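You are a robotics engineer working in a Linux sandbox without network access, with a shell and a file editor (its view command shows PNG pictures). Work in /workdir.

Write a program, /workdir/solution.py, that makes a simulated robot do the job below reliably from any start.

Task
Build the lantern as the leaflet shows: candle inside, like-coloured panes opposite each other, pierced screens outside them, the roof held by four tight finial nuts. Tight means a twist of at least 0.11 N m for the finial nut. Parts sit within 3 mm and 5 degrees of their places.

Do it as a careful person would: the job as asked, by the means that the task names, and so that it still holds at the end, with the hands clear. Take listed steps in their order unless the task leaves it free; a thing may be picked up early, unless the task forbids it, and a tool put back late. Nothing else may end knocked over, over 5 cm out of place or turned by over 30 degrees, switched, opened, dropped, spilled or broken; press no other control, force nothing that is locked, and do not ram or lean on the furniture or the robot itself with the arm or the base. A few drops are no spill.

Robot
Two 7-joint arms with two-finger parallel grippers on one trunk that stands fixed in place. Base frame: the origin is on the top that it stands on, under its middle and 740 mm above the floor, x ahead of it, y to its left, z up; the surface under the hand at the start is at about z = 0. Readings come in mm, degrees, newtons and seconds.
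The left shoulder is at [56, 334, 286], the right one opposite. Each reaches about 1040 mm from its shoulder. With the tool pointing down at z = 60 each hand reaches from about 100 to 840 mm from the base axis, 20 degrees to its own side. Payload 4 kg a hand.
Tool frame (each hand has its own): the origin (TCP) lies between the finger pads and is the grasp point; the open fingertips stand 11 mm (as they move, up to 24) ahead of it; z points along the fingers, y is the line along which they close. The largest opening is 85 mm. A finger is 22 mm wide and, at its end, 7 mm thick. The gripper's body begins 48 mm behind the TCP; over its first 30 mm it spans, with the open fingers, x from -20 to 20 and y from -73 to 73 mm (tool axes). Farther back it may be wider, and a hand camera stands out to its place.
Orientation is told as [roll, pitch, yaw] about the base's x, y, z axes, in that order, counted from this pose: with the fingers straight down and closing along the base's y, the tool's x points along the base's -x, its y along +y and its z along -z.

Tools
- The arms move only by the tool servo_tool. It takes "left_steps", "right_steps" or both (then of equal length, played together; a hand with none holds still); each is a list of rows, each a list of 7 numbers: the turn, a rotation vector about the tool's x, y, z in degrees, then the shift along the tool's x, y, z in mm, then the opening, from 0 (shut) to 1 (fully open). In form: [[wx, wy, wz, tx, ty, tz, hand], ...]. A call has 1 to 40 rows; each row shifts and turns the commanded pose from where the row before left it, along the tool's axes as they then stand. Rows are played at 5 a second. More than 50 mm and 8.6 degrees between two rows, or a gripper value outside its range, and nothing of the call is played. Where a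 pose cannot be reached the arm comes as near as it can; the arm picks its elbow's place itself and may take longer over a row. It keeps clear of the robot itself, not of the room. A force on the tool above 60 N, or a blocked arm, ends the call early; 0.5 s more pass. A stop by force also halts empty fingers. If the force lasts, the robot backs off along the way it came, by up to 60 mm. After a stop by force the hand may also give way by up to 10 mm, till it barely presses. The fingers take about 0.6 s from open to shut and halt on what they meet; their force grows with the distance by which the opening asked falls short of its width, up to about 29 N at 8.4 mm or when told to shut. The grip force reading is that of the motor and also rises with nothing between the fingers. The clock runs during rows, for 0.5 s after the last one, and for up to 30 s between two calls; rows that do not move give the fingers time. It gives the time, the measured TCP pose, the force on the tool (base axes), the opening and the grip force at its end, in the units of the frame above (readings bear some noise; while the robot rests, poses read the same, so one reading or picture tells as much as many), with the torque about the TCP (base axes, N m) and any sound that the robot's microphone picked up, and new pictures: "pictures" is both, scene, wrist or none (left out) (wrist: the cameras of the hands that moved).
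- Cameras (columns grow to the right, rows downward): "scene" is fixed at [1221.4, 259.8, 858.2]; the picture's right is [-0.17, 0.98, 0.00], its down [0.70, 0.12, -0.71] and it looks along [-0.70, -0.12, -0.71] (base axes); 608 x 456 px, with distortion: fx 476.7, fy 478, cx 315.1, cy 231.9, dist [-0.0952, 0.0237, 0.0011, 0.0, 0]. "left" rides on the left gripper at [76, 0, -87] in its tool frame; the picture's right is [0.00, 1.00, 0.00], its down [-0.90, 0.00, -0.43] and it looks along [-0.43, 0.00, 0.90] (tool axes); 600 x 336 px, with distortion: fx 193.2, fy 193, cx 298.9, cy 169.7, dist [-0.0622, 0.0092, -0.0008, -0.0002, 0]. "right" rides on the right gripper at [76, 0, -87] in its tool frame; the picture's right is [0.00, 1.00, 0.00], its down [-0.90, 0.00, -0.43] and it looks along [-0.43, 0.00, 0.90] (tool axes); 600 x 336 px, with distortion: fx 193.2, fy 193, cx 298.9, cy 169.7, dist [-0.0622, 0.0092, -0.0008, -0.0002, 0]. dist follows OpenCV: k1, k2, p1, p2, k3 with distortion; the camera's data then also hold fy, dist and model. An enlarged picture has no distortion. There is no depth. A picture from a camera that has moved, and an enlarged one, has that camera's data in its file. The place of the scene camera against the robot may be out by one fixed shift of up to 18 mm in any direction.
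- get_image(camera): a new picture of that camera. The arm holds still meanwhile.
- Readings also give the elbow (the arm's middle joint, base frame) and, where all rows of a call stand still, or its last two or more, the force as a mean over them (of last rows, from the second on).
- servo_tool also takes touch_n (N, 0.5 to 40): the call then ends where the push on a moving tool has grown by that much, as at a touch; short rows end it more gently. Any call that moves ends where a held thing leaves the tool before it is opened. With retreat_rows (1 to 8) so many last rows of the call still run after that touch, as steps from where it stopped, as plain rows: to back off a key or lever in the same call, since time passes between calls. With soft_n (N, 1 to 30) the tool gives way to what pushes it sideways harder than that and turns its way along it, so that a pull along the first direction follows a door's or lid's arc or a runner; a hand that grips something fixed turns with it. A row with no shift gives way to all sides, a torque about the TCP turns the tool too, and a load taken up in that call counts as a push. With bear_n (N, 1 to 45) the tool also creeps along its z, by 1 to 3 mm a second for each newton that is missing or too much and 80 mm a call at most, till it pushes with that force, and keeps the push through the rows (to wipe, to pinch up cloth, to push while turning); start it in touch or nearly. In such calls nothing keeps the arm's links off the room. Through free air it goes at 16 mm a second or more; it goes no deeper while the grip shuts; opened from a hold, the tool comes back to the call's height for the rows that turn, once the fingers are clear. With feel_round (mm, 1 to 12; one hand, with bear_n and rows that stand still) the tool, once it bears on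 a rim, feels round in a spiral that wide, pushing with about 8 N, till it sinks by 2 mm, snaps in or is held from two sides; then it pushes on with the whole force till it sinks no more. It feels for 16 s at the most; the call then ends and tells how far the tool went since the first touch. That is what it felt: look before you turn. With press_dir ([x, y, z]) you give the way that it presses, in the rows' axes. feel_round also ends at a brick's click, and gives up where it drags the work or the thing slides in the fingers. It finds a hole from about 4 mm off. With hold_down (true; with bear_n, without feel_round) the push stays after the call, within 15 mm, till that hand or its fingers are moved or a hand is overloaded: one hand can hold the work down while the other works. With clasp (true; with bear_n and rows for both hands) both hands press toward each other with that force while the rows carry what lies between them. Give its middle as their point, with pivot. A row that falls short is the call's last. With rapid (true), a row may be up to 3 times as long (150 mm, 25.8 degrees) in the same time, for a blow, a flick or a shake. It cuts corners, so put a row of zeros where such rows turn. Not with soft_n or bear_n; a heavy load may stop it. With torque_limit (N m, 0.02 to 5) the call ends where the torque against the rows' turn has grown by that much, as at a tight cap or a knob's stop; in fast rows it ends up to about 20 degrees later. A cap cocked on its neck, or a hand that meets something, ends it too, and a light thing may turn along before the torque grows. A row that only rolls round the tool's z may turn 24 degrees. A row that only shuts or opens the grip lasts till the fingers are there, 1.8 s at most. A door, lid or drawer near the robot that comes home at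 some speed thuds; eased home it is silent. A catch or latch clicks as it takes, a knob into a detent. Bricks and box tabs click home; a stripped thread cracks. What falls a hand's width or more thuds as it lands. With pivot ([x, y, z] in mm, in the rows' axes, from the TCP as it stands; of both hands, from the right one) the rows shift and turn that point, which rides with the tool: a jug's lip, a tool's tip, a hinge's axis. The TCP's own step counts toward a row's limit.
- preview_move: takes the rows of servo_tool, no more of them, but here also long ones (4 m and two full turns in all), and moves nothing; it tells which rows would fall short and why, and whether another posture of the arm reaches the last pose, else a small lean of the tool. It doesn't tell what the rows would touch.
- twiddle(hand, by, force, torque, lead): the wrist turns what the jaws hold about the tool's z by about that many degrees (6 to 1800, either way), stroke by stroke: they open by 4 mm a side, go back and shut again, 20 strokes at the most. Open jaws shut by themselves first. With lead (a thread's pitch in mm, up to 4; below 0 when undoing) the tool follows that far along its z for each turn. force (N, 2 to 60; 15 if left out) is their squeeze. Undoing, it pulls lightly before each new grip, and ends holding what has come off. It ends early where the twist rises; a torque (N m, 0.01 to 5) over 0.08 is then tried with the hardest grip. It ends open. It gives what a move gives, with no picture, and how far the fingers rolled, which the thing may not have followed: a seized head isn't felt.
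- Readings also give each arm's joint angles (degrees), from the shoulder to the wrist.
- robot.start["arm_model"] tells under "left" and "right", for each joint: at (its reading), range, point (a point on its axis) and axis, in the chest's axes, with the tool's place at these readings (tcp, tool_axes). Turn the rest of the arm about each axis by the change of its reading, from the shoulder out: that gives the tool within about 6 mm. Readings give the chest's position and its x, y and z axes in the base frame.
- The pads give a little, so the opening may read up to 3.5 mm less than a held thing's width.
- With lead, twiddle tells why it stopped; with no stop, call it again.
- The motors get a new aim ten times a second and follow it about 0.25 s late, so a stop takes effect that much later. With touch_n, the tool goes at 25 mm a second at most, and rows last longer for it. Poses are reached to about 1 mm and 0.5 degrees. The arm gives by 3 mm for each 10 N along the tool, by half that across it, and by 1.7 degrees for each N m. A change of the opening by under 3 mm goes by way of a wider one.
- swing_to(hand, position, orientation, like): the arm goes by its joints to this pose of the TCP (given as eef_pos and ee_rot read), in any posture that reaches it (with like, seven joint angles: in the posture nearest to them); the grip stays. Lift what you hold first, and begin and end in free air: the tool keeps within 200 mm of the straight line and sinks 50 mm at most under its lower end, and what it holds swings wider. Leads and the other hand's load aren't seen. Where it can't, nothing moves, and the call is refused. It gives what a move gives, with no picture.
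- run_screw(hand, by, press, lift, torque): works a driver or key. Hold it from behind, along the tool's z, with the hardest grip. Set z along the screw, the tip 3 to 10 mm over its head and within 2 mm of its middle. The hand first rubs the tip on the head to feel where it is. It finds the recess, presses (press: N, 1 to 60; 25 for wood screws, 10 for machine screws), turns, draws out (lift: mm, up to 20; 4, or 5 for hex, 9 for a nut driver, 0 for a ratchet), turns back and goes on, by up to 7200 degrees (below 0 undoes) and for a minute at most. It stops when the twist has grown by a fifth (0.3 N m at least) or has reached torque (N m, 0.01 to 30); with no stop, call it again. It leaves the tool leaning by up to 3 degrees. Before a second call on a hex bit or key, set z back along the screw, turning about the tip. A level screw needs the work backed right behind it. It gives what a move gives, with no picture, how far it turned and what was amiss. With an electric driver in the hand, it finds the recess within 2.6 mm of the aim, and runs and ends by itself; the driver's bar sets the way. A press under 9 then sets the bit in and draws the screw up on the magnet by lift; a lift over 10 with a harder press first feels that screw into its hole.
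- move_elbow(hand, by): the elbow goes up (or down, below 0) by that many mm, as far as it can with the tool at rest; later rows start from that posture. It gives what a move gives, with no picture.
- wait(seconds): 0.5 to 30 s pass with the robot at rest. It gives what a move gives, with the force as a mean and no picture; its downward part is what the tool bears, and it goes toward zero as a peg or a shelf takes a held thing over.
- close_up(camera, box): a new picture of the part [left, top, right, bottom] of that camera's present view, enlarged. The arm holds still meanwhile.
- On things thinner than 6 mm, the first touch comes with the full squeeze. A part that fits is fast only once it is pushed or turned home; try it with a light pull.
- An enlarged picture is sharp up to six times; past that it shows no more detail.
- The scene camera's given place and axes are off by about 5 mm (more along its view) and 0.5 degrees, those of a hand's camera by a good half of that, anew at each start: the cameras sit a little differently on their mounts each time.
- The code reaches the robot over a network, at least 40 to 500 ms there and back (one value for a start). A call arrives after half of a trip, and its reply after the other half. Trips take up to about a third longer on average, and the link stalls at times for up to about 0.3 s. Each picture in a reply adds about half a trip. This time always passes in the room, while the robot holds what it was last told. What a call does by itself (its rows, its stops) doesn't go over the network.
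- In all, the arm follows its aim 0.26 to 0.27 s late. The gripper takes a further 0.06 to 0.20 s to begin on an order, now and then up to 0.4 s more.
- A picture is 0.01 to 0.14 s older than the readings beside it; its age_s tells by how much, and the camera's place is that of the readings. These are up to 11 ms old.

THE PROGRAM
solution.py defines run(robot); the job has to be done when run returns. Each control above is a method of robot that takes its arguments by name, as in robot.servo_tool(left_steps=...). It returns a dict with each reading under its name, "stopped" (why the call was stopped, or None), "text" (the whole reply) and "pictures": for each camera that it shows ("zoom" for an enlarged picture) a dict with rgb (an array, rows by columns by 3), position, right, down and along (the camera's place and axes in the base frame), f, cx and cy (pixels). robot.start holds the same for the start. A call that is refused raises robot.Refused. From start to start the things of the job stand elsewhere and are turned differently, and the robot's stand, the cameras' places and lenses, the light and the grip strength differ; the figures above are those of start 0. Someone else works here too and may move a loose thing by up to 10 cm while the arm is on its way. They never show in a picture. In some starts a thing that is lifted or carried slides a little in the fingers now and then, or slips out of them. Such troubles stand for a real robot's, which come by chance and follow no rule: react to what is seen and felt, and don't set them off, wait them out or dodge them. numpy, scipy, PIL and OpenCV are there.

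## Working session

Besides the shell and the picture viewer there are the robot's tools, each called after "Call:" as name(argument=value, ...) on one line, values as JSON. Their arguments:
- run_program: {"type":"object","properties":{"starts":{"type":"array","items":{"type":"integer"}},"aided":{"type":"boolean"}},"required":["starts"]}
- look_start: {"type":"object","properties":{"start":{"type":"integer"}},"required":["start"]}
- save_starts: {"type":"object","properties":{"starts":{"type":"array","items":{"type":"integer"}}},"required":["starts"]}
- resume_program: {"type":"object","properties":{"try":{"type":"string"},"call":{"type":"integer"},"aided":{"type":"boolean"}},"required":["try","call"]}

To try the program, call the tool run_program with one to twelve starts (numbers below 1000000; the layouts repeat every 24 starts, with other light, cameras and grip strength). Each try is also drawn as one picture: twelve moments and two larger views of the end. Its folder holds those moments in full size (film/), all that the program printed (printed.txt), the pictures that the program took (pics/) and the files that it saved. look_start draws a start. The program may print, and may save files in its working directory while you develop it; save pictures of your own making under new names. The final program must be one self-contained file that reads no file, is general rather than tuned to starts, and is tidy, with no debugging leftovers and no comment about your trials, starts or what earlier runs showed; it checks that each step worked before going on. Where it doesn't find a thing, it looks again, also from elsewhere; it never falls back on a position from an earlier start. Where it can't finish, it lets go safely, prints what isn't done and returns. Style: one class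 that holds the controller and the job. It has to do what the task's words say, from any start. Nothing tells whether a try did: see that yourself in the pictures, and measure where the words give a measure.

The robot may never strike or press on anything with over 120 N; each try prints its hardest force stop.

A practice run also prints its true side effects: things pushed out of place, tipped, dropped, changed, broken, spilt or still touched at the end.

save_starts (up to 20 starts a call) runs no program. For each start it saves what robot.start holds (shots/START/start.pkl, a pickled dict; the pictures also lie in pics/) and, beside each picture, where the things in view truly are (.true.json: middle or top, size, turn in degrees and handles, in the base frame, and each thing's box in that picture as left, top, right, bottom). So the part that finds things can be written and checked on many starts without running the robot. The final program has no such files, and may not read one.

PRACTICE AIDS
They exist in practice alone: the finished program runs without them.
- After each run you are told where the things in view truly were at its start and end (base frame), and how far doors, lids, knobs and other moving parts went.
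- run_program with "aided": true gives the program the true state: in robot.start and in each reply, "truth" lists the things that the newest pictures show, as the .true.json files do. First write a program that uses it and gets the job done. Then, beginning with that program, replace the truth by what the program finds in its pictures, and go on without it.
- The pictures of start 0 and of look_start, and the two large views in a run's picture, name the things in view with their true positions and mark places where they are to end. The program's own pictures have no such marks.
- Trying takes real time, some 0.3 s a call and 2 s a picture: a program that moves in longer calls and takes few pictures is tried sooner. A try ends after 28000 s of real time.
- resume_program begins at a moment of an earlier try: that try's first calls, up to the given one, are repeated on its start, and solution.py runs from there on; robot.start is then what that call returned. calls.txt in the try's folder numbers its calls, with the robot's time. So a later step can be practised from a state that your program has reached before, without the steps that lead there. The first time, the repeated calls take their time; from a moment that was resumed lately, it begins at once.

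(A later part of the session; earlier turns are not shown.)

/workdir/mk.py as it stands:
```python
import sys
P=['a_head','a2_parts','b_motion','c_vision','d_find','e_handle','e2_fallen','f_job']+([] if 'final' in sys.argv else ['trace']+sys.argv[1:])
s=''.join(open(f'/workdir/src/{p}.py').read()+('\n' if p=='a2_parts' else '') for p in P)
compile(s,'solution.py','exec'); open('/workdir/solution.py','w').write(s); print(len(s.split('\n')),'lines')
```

View /workdir/pics/m.png

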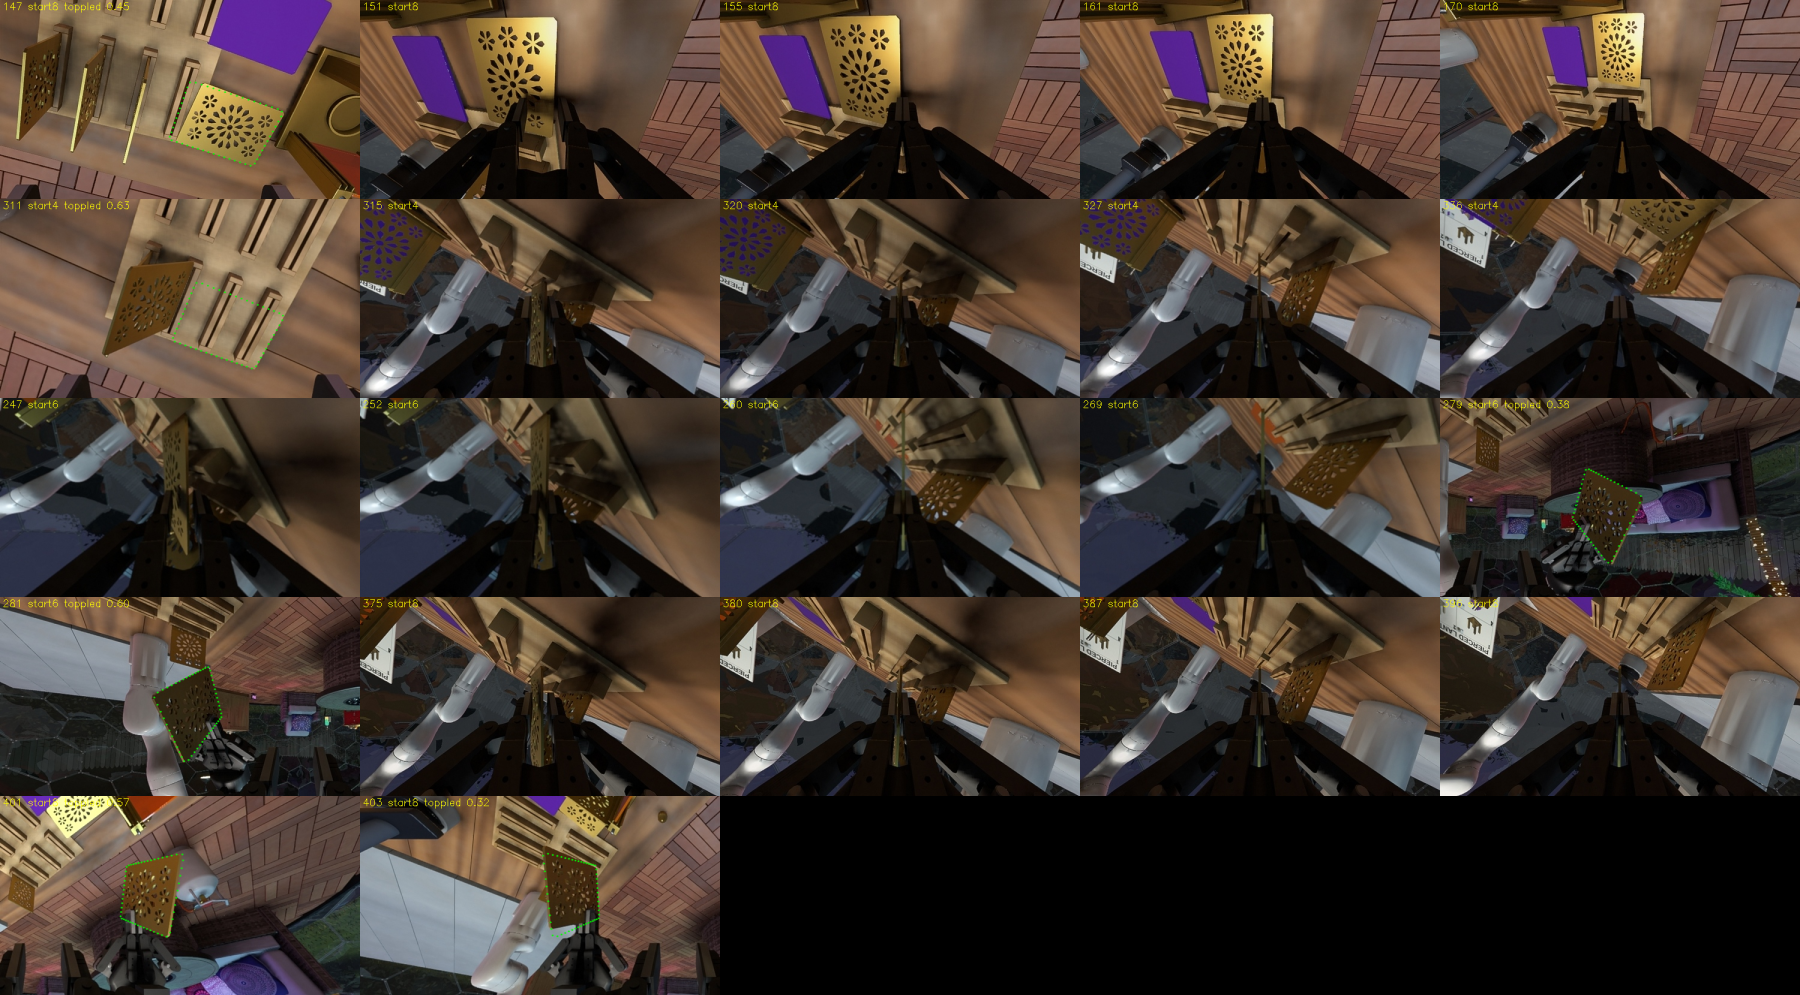

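```bash
cd /workdir && ls && wc -l src/* && cat mk.py
```

```text
__pycache__
base.py
chk.py
collect.py
ex.py
geo1.pkl
geo1.py
lg.py
mk.py
mont.py
mot.py
nutlog.py
pics
runs
shots
show.py
solution.py
src
src_v1
src_v2
src_v3
src_v4
src_v5
src_v6
start0
sub.py
tab.py
      0 src/__pycache__
    144 src/a2_parts.py
     95 src/a_head.py
    202 src/b_motion.py
    172 src/c_vision.py
     18 src/col.py
     27 src/col2.py
    172 src/d_find.py
     10 src/data.py
      7 src/dev.py
    113 src/e2_fallen.py
    165 src/e_handle.py
    271 src/f_job.py
     75 src/trace.py
     31 src/x_drop.py
     47 src/x_fall.py
     35 src/x_hem.py
      4 src/x_nut.py
     33 src/x_stand.py
   1621 totalwc: src/__pycache__: Is a directory
```

```bash
cd /workdir && cat src/e2_fallen.py
```

```text
    # ---- Retrieving a sheet that has toppled ----

    def find_toppled(self, hand, sheet):
        """Looks for a sheet that leans or lies round its last place; tells whether it is there.
        Its top is the end that lies higher and farther from its slot."""
        kind, centre, views = "toppled", self.middle(sheet) * (1 - UP), []
        for eye, twist in self.stations(hand, SimpleNamespace(kind=kind, pose=sheet.pose), 0):
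            self.view_from(hand, eye, twist)
            views.append(self.snap(hand, centre + 30 * UP, 120))
        for turn in (0, 30, -30, 60, -60, 90):
            way, fits = spin(bearing(sheet.pose[:, 0]) + turn), []
            shifts = carry(way, lattice(span(35, 5), span(110, 5), range(1, 30, 7)))
            for tilts in np.arange(15, 165, 5).reshape(-1, 3):
                poses = [way @ spin(yaw) @ pose(turn=(tilt, 0, 0)) @ shift(z=-SHEET_HEIGHT / 2)
                         for tilt, yaw in product(tilts, span(15, 5))]
                poses = [pose(centre - UP * self.underside(kind, where)) @ where for where in poses]
                where = self.fit(views, kind, self.search(views, kind, poses, shifts, 5), range(6), (6, 4, 3, 2, 1.2))
                if abs(where[2, 1]) > 0.15 and not self.miscoloured(views, sheet.kind, where, 60):
                    fits.append((np.mean([self.match(view, kind, where) for view in views]), where))
            match, where = max(fits, key=lambda fit: fit[0], default=(0, None))
            if match > 0.5:
                foot, top = carry(inv(sheet.home), carry(where, (0 * UP, SHEET_HEIGHT * UP)))
                sheet.pose = where if abs(top[1]) + 1.8 * top[2] > abs(foot[1]) + 1.8 * foot[2] else where @ UPSET
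                return True
        return False

    @staticmethod
    def pinches():
        """Yields holds on a sheet's edges, each with a cost, and the tool pose and the opening to begin with:
        the fingers may come at a slant to the sheet, which then swings into line as they shut and rise."""
        for turn, depth, lean, slant, flip in product(
                range(0, 360, 90), (4, 8, 14, 22), span(45, 15), span(70, 10), (0, 180)):
            out, length = (45, SHEET_HEIGHT / 2) if turn % 180 else (SHEET_HEIGHT / 2, 45)
            reach = depth * heading(lean)[0] + 11 * abs(heading(lean)[1])
            over = (reach * abs(heading(slant)[1]) + 5) / heading(slant)[0]
            opening, aside = over + 6, np.sign(slant) * (over - 4) / 2
            for along in span(length - 16, 10) if opening < 65 else ():
                edge = shift(z=SHEET_HEIGHT / 2) @ pitch(turn) @ shift(along, 0, out) @ HANG
                fingers = pitch(lean) @ shift(z=depth - finger_reach(opening)) @ spin(flip)
                cost = (slant / 50) ** 2 + (lean / 60) ** 2 + (along / 80) ** 2 + 16 / depth + edge[2, 3] / 300
                yield cost, edge @ fingers, edge @ pose(turn=(slant, 0, 0)) @ shift(y=aside) @ fingers, opening

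    def pinch_up(self, sheet):
        """Picks a toppled sheet up by an edge that stands free, and gives the hand that holds it.
        One that leans is squeezed only lightly till it is clear, so that it can't lever the rack."""
        obstacles, best, way = self.obstacles(sheet), np.inf, None
        for cost, hold, start, opening in sorted(self.pinches(), key=lambda pinch: pinch[0]):
            tool = sheet.pose @ start
            tips = carry(tool, oblong(11, opening / 2 + 7, finger_reach(opening)))
            for hand in SIDE:
                if cost < best and tool[2, 2] < -0.4 and tips[:, 2].min() > 0:
                    total = cost + self.strain(hand, tool, obstacles, opening) + self.missed(tool)
                    if total < best:
                        best, way = total, (hand, hold, tool, opening)
        if way is None:
            raise RuntimeError(f"no finger gets under the {sheet.kind}")
        hand, sheet.hold, tool, opening = way
        self.misses.append(tool)
        self.park(OTHER[hand])
        self.opening[hand] = opening
        self.travel(hand, tool @ shift(z=-APPROACH))
        if not self.move(hand, tool, pace=4, touch_n=4):
            self.move(hand, self.aim[hand] @ shift(z=-0.5))
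        if norm(place_of(self.tool(hand) - tool)) > 10:
            self.move(hand, tool @ shift(z=-APPROACH), pace=10)
            raise RuntimeError(f"the fingers don't get round the {sheet.kind}")
        self.grip(hand, 0 if abs(sheet.pose[2, 1]) > 0.87 else opening - 8)
        held = tool @ inv(sheet.hold)
        low = self.underside(sheet.kind, held)
        for lift in np.arange(8, 150 - low, 8):
            while 0 < self.opening[hand] > self.width(hand) - 3:
                self.grip(hand, max(self.opening[hand] - 3.2, 0))
            self.move(hand, shift(z=lift) @ tool, pace=4)
        if self.grip(hand, 0) < 0.45 * GRIPS[sheet.kind][0]:
            raise RuntimeError(f"the fingers missed the {sheet.kind}")
        sheet.pose, self.load[hand] = shift(z=35 - low) @ held, sheet
        return hand

    def pass_sheet(self, giver):
        """Holds a sheet out for the other hand, which looks at it from both sides and takes
        it by its top. If there is no room for that, it takes it by its foot and passes it back."""
        sheet, hand, kind = self.load[giver], OTHER[giver], "toppled"
        balls, obstacles = np.concatenate([HAND, jaws(10)]), self.obstacles(sheet)

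        def room(hold):
            gaps = norm(carry(hold, balls[:, None, :3]) - carry(sheet.hold, balls[:, :3]), axis=-1)
            gaps -= balls[:, None, 3] + balls[:, 3]
            return min(gaps.min(), 15) + (hold[2, 3] > 60) + gaps.mean() / 1000

        end = max((end @ spin(flip) for end in (np.eye(4), UPSET) for flip in (0, 180)),
                  key=lambda end: room(end @ self.grasp(105)))
        hold = end @ self.grasp(105)
        meeting = min((pose((430, 0, 300)) @ spin(yaw) @ pitch(turn) @ shift(z=-SHEET_HEIGHT / 2)
                       for yaw, turn in product((90, -90), range(0, 360, 10))),
                      key=lambda where: sum(self.strain(arm, tool, obstacles) + np.exp(2 * tool[2, 2])
                                            for arm, tool in ((giver, where @ sheet.hold), (hand, where @ hold))))
        self.travel(giver, meeting @ sheet.hold)
        self.opening[hand], views = GRIPS[sheet.kind][1], []
        for aside in (-140, 140):
            self.travel(hand, meeting @ hold @ shift(0, aside, -APPROACH - 50))
            views.append(self.snap(hand, carry(meeting, UP * SHEET_HEIGHT / 2), 120))
        poses = [swing(place_of(self.tool(giver)), meeting[:3, 1] * angle) @ meeting for angle in span(45, 3)]
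        where = self.search(views, kind, poses, lattice(span(39, 3), (0,), span(39, 3)) @ meeting[:3, :3].T, 3)
        where = self.fit(views, kind, where, range(6), (4, 3, 2, 1.2, 0.8))
        if min(self.match(view, kind, where) for view in views) < 0.4:
            raise RuntimeError(f"the {sheet.kind} can't be made out in the fingers")
        self.travel(hand, where @ hold @ shift(z=-APPROACH))
        self.close_in(hand, sheet.kind, where @ hold)
        self.seize(hand, sheet, where)
        self.release(giver, sheet.home @ inv(end))
        self.park(giver)
        return hand if hold[2, 3] > 60 else self.pass_sheet(hand)
```

```bash
cd /workdir && cat mk.py src/a_head.py src/a2_parts.py src/b_motion.py
```

```text
import sys
P=['a_head','a2_parts','b_motion','c_vision','d_find','e_handle','e2_fallen','f_job']+([] if 'final' in sys.argv else ['trace']+sys.argv[1:])
s=''.join(open(f'/workdir/src/{p}.py').read()+('\n' if p=='a2_parts' else '') for p in P)
compile(s,'solution.py','exec'); open('/workdir/solution.py','w').write(s); print(len(s.split('\n')),'lines')
"""Builds the pierced lantern: candle, panes, screens, roof and four finial nuts.

Lengths are in mm and angles in degrees. A pose is a 4 x 4 matrix in the base
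frame; the origin of a part is the middle of its foot, with z along its height.
"""
from functools import partial
from itertools import islice, product
from types import SimpleNamespace

import cv2
import numpy as np
from numpy.linalg import inv, norm
from scipy.ndimage import binary_dilation, binary_erosion, label
from scipy.optimize import least_squares
from scipy.spatial import cKDTree
from scipy.spatial.transform import Rotation


def pose(place=(0, 0, 0), turn=(0, 0, 0)):
    """The pose at a place, turned by a rotation vector."""
    result = np.eye(4)
    result[:3, :3] = cv2.Rodrigues(np.radians(np.array(turn, float)))[0]
    result[:3, 3] = place
    return result


def shift(x=0, y=0, z=0):
    return pose((x, y, z))


def spin(angle):
    return pose(turn=(0, 0, angle))


def pitch(angle):
    return pose(turn=(0, angle, 0))


def swing(centre, turn):
    """The motion that turns things about a point."""
    return pose(centre, turn) @ pose(-np.array(centre, float))


def place_of(where):
    return where[:3, 3].copy()


def turn_of(where):
    return Rotation.from_matrix(where[:3, :3]).as_rotvec(degrees=True)


def between(start, goal, pace):
    """Poses that lead straight to a goal, by no more than so many mm and 8 degrees a step."""
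    step, turn = place_of(inv(start) @ goal), turn_of(inv(start) @ goal)
    count = int(max(norm(step) / pace, norm(turn) / 8.1)) + 1
    return [start @ pose(step * part, turn * part) for part in np.arange(1, count + 1) / count]


def carry(where, points):
    return np.asarray(points, float) @ where[:3, :3].T + where[:3, 3]


def unit(vector):
    return vector / np.maximum(norm(vector, axis=-1, keepdims=True), 1e-9)


def bearing(vector):
    return np.degrees(np.arctan2(vector[1], vector[0]))


def heading(angle):
    return np.array([np.cos(np.radians(angle)), np.sin(np.radians(angle)), 0])


def wrap(angle, period=360):
    return (angle + period / 2) % period - period / 2


def tilt_of(where):
    """The angle between a pose's z axis and the vertical."""
    return np.degrees(np.arccos(np.clip(where[2, 2], -1, 1)))


# The robot.
UP = np.array([0.0, 0.0, 1.0])
HANG = pitch(180)
SIDE, OTHER = {"left": 1, "right": -1}, {"left": "right", "right": "left"}
UPPER_ARM, FOREARM, WRIST, REACH = 420.8, 314.3, 309.5, 715
FULL_OPENING, FINGERTIP, APPROACH, SLIDE = 85, 23.5, 60, 25
MOUNT = shift(76, 0, -87) @ pitch(-25.5) @ spin(90)


def finger_reach(opening):
    """How far the fingertips stand ahead of the TCP."""
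    return FINGERTIP - 12.5 * (opening / FULL_OPENING) ** 2


def lattice(*axes):
    return np.stack(np.meshgrid(*axes, indexing="ij"), -1).reshape(-1, len(axes)).astype(float)


def span(reach, step):
    """Even steps from -reach to reach."""
    return np.linspace(-reach, reach, 2 * round(reach / step) + 1)


def oblong(x, y, z):
    return np.array([(x, y, z), (-x, y, z), (-x, -y, z), (x, -y, z)], float)


def circle(radius, z, count=24):
    return np.array([radius * heading(360 * i / count) + z * UP for i in range(count)])


def dashes(corners, step):
    """Cuts a closed polygon into short pieces, each given by its two ends."""
    ring = np.concatenate([corners, corners[:1]])
    run = np.r_[0, np.cumsum(norm(np.diff(ring, axis=0), axis=1))]
    marks = np.arange(step / 2, run[-1], step)[:, None] + (-0.2, 0.2)
    return np.stack([np.interp(marks, run, column) for column in ring.T], -1)


def block(x, y, low, high):
    """Points that fill an upright box."""
    return lattice(span(x, 6), span(y, min(y, 6)), span((high - low) / 2, min(6, high - low) / 2) + (low + high) / 2)


def turned(*rings):
    """Points on a round body, from rings that are each given by a radius and a height."""
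    return np.concatenate([circle(*ring) for ring in rings])


def part(size, bulk, signs, edges=(), bodies=(), colour=None, tilts=(), period=10, level=8):
    """A kind of part. bulk fills it. signs tell it in a survey: lists of a colour, points at one
    height and a weight. The cameras fit the edges of its upward faces and the outlines of convex
    bodies. It can rest at these tilts, looks the same after a turn by its period, and is sought at its level."""
    return SimpleNamespace(size=np.array(size, float), bulk=np.concatenate(bulk), signs=signs,
                           edges=np.concatenate([np.zeros((0, 2, 3)), *edges]), bodies=bodies,
                           colour=colour, tilts=tilts, period=period, level=level)


def sheet(colour, thickness, end):
    """A pane or a screen. Its corners are cut off; end is the edge of the cut that shows best."""
    signs = [(colour, lattice(span(38, 19), (0,), (height,)), 0.5) for height in (50, 120)]
    signs += [(colour, lattice(span(30, 30), (-20, 20), (120,)), -0.5),
              (colour, lattice((-54, 54), (0,), (120,)), -0.5)]
    sides = lattice(span(40, 4), (-thickness / 2, thickness / 2), (SHEET_HEIGHT,))
    ends = lattice((-end, end), span(0.5, 0.2), (SHEET_HEIGHT + 42 - end,))
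    edges = [sides[:, None] + ((-0.2, 0, 0), (0.2, 0, 0)), ends[:, None] + ((0, -0.2, 0), (0, 0.2, 0))]
    return part((90, thickness, SHEET_HEIGHT), [block(45, thickness / 2, 0, SHEET_HEIGHT)], [signs], edges, period=180)


# The parts.
FLOOR, POST_TOP, THREAD_TOP, STUD_TOP, SHEET_HEIGHT, PLATE, BOARD = 18, 146, 154.5, 160, 124, 3, 8
POSTS = oblong(54, 54, 0)
TORQUE = 0.2  # N m: well over what counts as tight, and under what makes the fingers slip.
SQUARE = [("brass", dashes(oblong(reach, reach, 15), 30)[:, 0], weight) for reach, weight in ((60, 1), (80, -1))]
PARTS = {
    "frame": part(
        (140, 140, STUD_TOP), [block(70, 70, 0, FLOOR), *[block(8, 8, 0, 156) + post for post in POSTS]],
        [SQUARE + [("brass", POSTS + 138 * UP, 1)]],
        [dashes(oblong(70, 70, FLOOR), 14), dashes(circle(28.2, 27), 10), dashes(circle(25, 27), 10),
         *[dashes(oblong(8.1, 8.1, POST_TOP) + post, 2.7) for post in POSTS]], period=90, level=0),
    "roof": part(
        (138, 138, 80), [block(69, 69, 0, PLATE), block(32, 32, 0, 40), block(11, 11, 40, 78)],
        [SQUARE + [("brass", POSTS + 138 * UP, -0.3)]],
        [dashes(oblong(69, 69, PLATE), 6), *[dashes(circle(3.7, PLATE) + post, 2) for post in POSTS]], period=90),
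    "candle": part(
        (44, 44, 86), [block(20, 20, 0, 65), block(3, 3, 65, 86)],
        [[("white", circle(12, 70, 6), 1), ("white", circle(45, 70, 12), -1)],
         [("white", circle(14, 34, 6), 1), ("white", circle(55, 34, 12), -1)]],
        bodies=[turned((21.5, 0), (22.2, 1.5), (22.2, 64.5), (21.7, 65.5)),
                turned((1.3, 62.5), (3.2, 66), (3.7, 70), (2.6, 78), (0.3, 86))], tilts=(0, 90)),
    "nut": part(
        (22, 22, 30), [block(10, 10, 0, 28)],
        [[("brass", circle(4, 17, 4), 1), ("brass", circle(25, 17, 12), -1)]],
        bodies=[turned((8.5, 0), (11, 5.7), (11, 18), (0.7, 30))], colour="yellow", tilts=(0, 88, 126)),
    "orange pane": sheet("orange", 3, 45),
    "purple pane": sheet("purple", 3, 45),
    "screen": sheet("brass", 2, 42),
}
PARTS["lantern"] = part(
    (140, 140, 226), [block(70, 70, 0, 149), PARTS["roof"].bulk + POST_TOP * UP,
                      *[block(10, 10, 149, 178) + post for post in POSTS]],
    [[(colour, points + 134 * UP, weight) for colour, points, weight in SQUARE]],
    [dashes(oblong(69, 69, POST_TOP + PLATE)[::-1], 4)], colour="brass", period=90, level=0)
PARTS["stud"] = part((6, 6, 11), [block(2, 2, 0, 11)], [], colour="steel",
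                     bodies=[turned((2, 0), (2.7, 6), (2.7, 10.5), (1.9, 12.4), (0.2, 13.2))])
PARTS["toppled"] = part(
    (90, 3, SHEET_HEIGHT), [PARTS["screen"].bulk], [],
    bodies=[np.concatenate([oblong(x, 1.2, z) for x, z in ((42, 0), (45, 3), (45, 121), (42, 124))])])
ROWS = (-78, -26, 26, 78)
SLOTS = lattice((65, -65), ROWS, (0,))
PARTS["rack"] = part(
    (220, 160, SHEET_HEIGHT), [block(130, 110, -1, 0), *[block(51, 8.5, 0, 22) + slot for slot in SLOTS]],
    [[("glass", lattice((30, 65, 100), ROWS, (100,)), 1),
      ("glass", lattice((30, 65, 100), span(104, 52), (100,)), -0.5),
      ("glass", lattice((10, 120), ROWS, (100,)), -0.3),
      ("brass", lattice((-30, -65, -100), ROWS, (100,)), 0.5)]],
    [PARTS["orange pane" if slot[0] > 0 else "screen"].edges + slot for slot in SLOTS], period=360)
KIT = {"rack": 1, "frame": 1, "roof": 1, "candle": 1, "nut": 4}
UPSET = shift(z=SHEET_HEIGHT) @ pitch(180)
SHEETS = {"orange pane": "orange", "purple pane": "purple", "screen": "brass"}

# For each part: its width between the pads, and the opening with which the fingers go round it.
GRIPS = {"orange pane": (3, 26), "purple pane": (3, 26), "screen": (2, 26),
         "roof": (26, 50), "candle": (44, 70), "nut": (21.5, 35)}

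# For each part in a hand: the height and the radius of what shows, and the ways in which it can slide.
IN_HAND = {"roof": (0, 80, [0, 1, 2, 5]), "candle": (40, 55, [0, 2, 4]), "nut": (15, 28, [2])}
MOUNT_FREEDOMS = [6, 7, 8, 9, 10, 11]

# Where a camera looks at a part from: the wrist's twist, the way out and aside, and the height.
NEAR = [(0, -40, -110, 385), (0, -40, 110, 385)]
STATIONS = {"frame": [(-100, 60, 0, 300), *NEAR, (0, 95, 0, 295), (100, 25, 0, 335)],
            "rack": [(0, 0, -70, 420), (0, 50, 0, 420), (0, 0, 70, 420)],
            "lantern": [(0, 0, -60, 420), (0, 0, 60, 420)],
            "toppled": [(twist, 110, aside, 400) for twist in (-90, 90) for aside in (-80, 80)],
            "nut": [(0, 0, -110, 385), (0, 0, 110, 385)],
            **{kind: [(0, 0, 0, 295)] for kind in SHEETS}}

# The cells of the table that a survey covers.
CELL = 4
TABLE = lattice(np.arange(40, 1000, CELL), np.arange(-400, 680, CELL), (0,)).reshape(240, 270, 3)
FAN = [(356, 12), (548, 12), (716, 12), (716, -14), (716, -40), (548, -40), (548, -14), (356, -14), (356, -40)]

# Points that fill the trunk, and balls (x, y, z, radius) that fill a hand, in its tool's axes.
TRUNK = block(24, 24, 0, 600)
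HAND = np.array([(0, side * y, z, 16) for side in (-1, 1) for y, z in ((45, -42), (58, -56), (55, -72), (25, -62))]
                + [(82, 0, -92, 24), (-40, 0, -88, 22), (50, -22, -145, 36), (50, 22, -145, 36), (0, 0, -95, 38)]
                + [(0, 0, -z, 48) for z in range(140, 360, 40)], float)


def jaws(opening):
    """Balls that fill the fingers and the room between them."""
    return np.concatenate([lattice((-6, 6), span(opening / 2 + 3.5, 6), (17, 6, -6), (5,)),
                           *[lattice((0,), span(opening / 2 + out, radius), (z,), (radius,))
                             for out, z, radius in ((10, -18, 11), (17, -30, 13), (17, -46, 16))]])

class LanternBuilder:
    def __init__(self, robot):
        self.robot = robot
        self.troubles = (RuntimeError, ValueError, cv2.error, robot.Refused)
        self.reading = dict(robot.start)
        self.aim = {hand: self.tool(hand) for hand in SIDE}
        self.trust = {hand: 1 for hand in SIDE}
        self.opening = {hand: FULL_OPENING for hand in SIDE}
        self.mount = {hand: MOUNT for hand in SIDE}
        self.lens = {hand: robot.start["pictures"][hand] for hand in SIDE}
        self.shoulder = {
            hand: np.add(robot.start["chest position"],
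                         robot.start["arm_model"][hand]["point"][0] * (1 - UP))
            for hand in SIDE}
        self.ceiling = 330
        self.load = {hand: None for hand in SIDE}
        self.calibrated = set()
        self.things, self.leaflet, self.clearing, self.frame = [], np.zeros((0, 3)), None, None
        self.misses = []

    # ---- Moving the arms ----

    def tool(self, hand):
        """The measured pose of a tool."""
        turn = Rotation.from_euler("xyz", self.reading[hand + "_ee_rot"], degrees=True)
        return pose(self.reading[hand + "_eef_pos"], turn.as_rotvec(degrees=True)) @ HANG

    def width(self, hand):
        return self.reading[hand + "_opening"]

    def push(self, hand):
        """The upward force on a tool."""
        return self.reading[hand + "_force"][2]

    def note(self, hand, reply, weight=None):
        """Takes in a reply. Rows count from the commanded pose, which no reading
        tells: it is tracked by a weighted mean of the readings, begun anew after
        a call that moves the tool by itself."""
        self.reading.update(reply)
        error = inv(self.aim[hand]) @ self.tool(hand)
        if weight is None or "out of reach" in reply["text"] or norm(place_of(error)) > 12:
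            self.trust[hand], weight = 0, 0.3
        if weight:
            self.trust[hand] = 0.85 * self.trust[hand] + weight
            gain = weight / self.trust[hand]
            self.aim[hand] = self.aim[hand] @ pose(place_of(error) * gain, turn_of(error) * gain)
        return reply

    def play(self, hand, path, rest=1, **options):
        """Moves a tool through poses; tells whether it got to the end unstopped."""
        path = list(path)
        path += [path[-1] if path else self.aim[hand]] * rest
        for first in range(0, len(path), 40):
            poses = [self.aim[hand], *path[first:first + 40]]
            steps = [inv(a) @ b for a, b in zip(poses, poses[1:])]
            rows = [[*turn_of(step).tolist(), *place_of(step).tolist(),
                     float(self.opening[hand] / FULL_OPENING)] for step in steps]
            reply = self.robot.servo_tool(**{hand + "_steps": rows}, **options)
            self.reading.update(reply)
            pace = max(norm(row[3:6]) for row in rows)
            self.aim[hand] = poses[-1]
            if reply["stopped"]:
                line = unit(place_of(poses[-1]) - place_of(poses[0]))
                short = (place_of(self.tool(hand)) - place_of(poses[-1])) @ line
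                self.aim[hand] = pose(line * short) @ poses[-1]
                self.note(hand, reply, 0 if "touch_n" in options else None)
            else:
                weight = 0 if pace < 0.1 else 1 if "touch_n" in options else 1 / (1 + (pace / 15) ** 2)
                self.note(hand, reply, None if "bear_n" in options else weight)
            self.check_load(hand)
            if reply["stopped"]:
                return False
        return True

    def check_load(self, hand):
        thing = self.load[hand]
        if thing and self.width(hand) < 0.45 * GRIPS[thing.kind][0]:
            self.load[hand] = None
            raise RuntimeError(f"the {thing.kind} slipped out of the fingers")

    def move(self, hand, goal, pace=30, **options):
        """Moves a tool straight to a pose, by so many mm a row."""
        return self.play(hand, between(self.aim[hand], goal, pace), **options)

    def rise(self, hand, by, **options):
        return self.move(hand, shift(z=by) @ self.aim[hand], **options)

    def grip(self, hand, opening):
        """Opens or shuts the fingers, and gives the width that they come to."""
        self.opening[hand] = opening
        self.play(hand, [], rest=3)
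        return self.width(hand)

    def limbs(self, hand, where):
        """The elbow and the wrist at a tool pose, in the usual elbow-up posture."""
        shoulder = self.shoulder[hand]
        wrist = carry(where, (0, 0, -WRIST))
        span, line = norm(wrist - shoulder), unit(wrist - shoulder)
        along = min(UPPER_ARM, (UPPER_ARM ** 2 - FOREARM ** 2 + span ** 2) / (2 * span))
        out = SIDE[hand] * unit(np.cross(UP, line))
        up = unit(unit(UP - line[2] * line) + 0.35 * out)
        return shoulder + along * line + np.sqrt(UPPER_ARM ** 2 - along ** 2) * up, wrist

    def twist(self, hand, where):
        """The turn of the last joint at a tool pose."""
        elbow, wrist = self.limbs(hand, where)
        return bearing((wrist - elbow) @ where[:3, :3])

    def slack(self, hand, where):
        """How much reach is left at a tool pose, in the arm's length and in the wrist's bend."""
        elbow, wrist = self.limbs(hand, where)
        return min(REACH - norm(wrist - self.shoulder[hand]), 25 + 70 * unit(wrist - elbow) @ where[:3, 2])

    def within_reach(self, hand, where, pivot):
        """Leans a tool pose outwards about a point, as far as its reach calls for."""
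        axis = unit(np.cross(pivot - self.shoulder[hand], UP))
        for _ in range(120):
            if self.slack(hand, where) >= 0:
                break
            where = swing(pivot, axis / 2) @ where
        return where

    def travel(self, hand, goal):
        """Goes up till the hand and its load clear everything, then across and down to a pose.
        An elbow that will come low is first raised as far as it goes."""
        start, thing, hang = self.aim[hand], self.load[hand], FINGERTIP
        if norm(place_of(goal - start)[:2]) < 15 and norm(turn_of(inv(start) @ goal)) < 8:
            hang = -np.inf
        elif thing:
            bulk = carry(inv(thing.hold), PARTS[thing.kind].bulk)
            hang = SLIDE + max(-(bulk @ where[2, :3]).min() for where in (start, goal))
        begin, end = place_of(start), place_of(goal)
        joint = -SIDE[hand] * self.reading[hand + "_joint angles"][6]
        first = joint + wrap(self.twist(hand, start) - joint)
        last = self.twist(hand, goal)
        over = [np.r_[place[:2], max(place[2], self.ceiling + hang)] for place in (begin, end)]
        stations = [(*begin, 0), (*over[0], 0), (*over[1], 1), (*end, 1)]
        path = [start]
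        for a, b in zip(stations, stations[1:]):
            previous, leg = path[-1], len(path)
            for *place, part in np.linspace(a, b, 121)[1:]:
                axis = unit((1 - part) * start[:3, 2] + part * goal[:3, 2])
                bend = np.degrees(np.arccos(np.clip(axis @ start[:3, 2], -1, 1)))
                where = pose(place, unit(np.cross(start[:3, 2], axis)) * bend) @ pose(-begin) @ start
                where = self.within_reach(hand, where, np.array(place))
                where = where @ spin(self.twist(hand, where) - first - part * (last - first))
                step = inv(path[-1]) @ where
                if norm(place_of(step)) > 45 or np.trace(step) < 2 + 2 * np.cos(np.radians(8)):
                    path += between(path[-1], previous, 46)
                previous = where
            if norm(previous - path[-1]) > 0.01:
                path += between(path[-1], previous, 46)
        if self.limbs(hand, goal)[0][2] < 500:
            self.follow(hand, path[:leg])
            self.note(hand, self.robot.move_elbow(hand=hand, by=200))
            path = path[leg - 1:]
        self.follow(hand, path)

    def follow(self, hand, path):
        """Moves a tool along a free path, from its first pose to its last."""
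        if not self.play(hand, path[1:], rest=2):
            raise RuntimeError(f"the {hand} arm was stopped on its way")
        if norm(place_of(self.tool(hand) - path[-1])) > 12:
            raise RuntimeError(f"the {hand} arm could not get to {place_of(path[-1]).round()}")

    def park(self, hand):
        """Takes an arm up, out of the other one's way, and into its usual posture."""
        place = self.shoulder[hand] + ((380, 70, 90) if hand == "left" else (280, -40, 90))
        self.travel(hand, pose(place) @ spin(180) @ HANG)
        usual = [0, 0, 0, 95, 0, 85, 0]
        if np.abs(np.subtract(self.reading[hand + "_joint angles"], usual)).max() > 50:
            self.note(hand, self.robot.swing_to(
                hand=hand, position=place.tolist(), orientation=[0, 0, 180], like=usual))

    # ---- Taking pictures ----

    def snap(self, hand, centre, size):
        """An enlarged picture of a ball of that radius, as a hand's camera sees it now."""
        lens, tool = self.lens[hand], self.tool(hand)
        ball = np.add(centre, size * unit(np.array(list(product((-1, 0, 1), repeat=3)), float)))
        seen = carry(inv(tool @ self.mount[hand]), ball)
        flat = np.clip(seen[:, :2] / np.maximum(seen[:, 2:], 1), -1.7, 1.7)
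        square = (flat ** 2).sum(1, keepdims=True)
        flat *= 1 + square * (lens["dist"][0] + square * lens["dist"][1])
        pixels = flat * lens["f"] + (lens["cx"], lens["cy"])
        limit = np.array(lens["rgb"].shape[1::-1])
        half = np.minimum(np.ptp(pixels, axis=0) / 2, limit / 2)
        half = limit * max(*(half / limit), 1 / 12)
        middle = np.clip((pixels.min(0) + pixels.max(0)) / 2, half, limit - half)
        box = np.r_[middle - half, middle + half].round().astype(int).tolist()
        picture = self.robot.close_up(camera=hand, box=box)["pictures"]["zoom"]
        return SimpleNamespace(hand=hand, tool=tool, width=self.width(hand), rgb=np.asarray(picture["rgb"]),
                               load=self.load[hand] and SimpleNamespace(**vars(self.load[hand])),
                               focus=picture["f"], middle=np.array([picture["cx"], picture["cy"]]))

    def view_from(self, hand, eye, twist=0):
        """Takes a hand's camera to a place, or as near as the arm likes, to look down from there."""
        out = (eye - self.shoulder[hand]) * (1 - UP)
        eye = eye + unit(out) * (np.clip(norm(out), 0.6 * eye[2], 820) - norm(out))
        where = pose(eye) @ spin(bearing(out) + 180 + twist) @ HANG @ pose(-place_of(MOUNT))
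        self.opening[hand] = 0 if self.load[hand] else FULL_OPENING
        self.travel(hand, self.within_reach(hand, where, eye))
```

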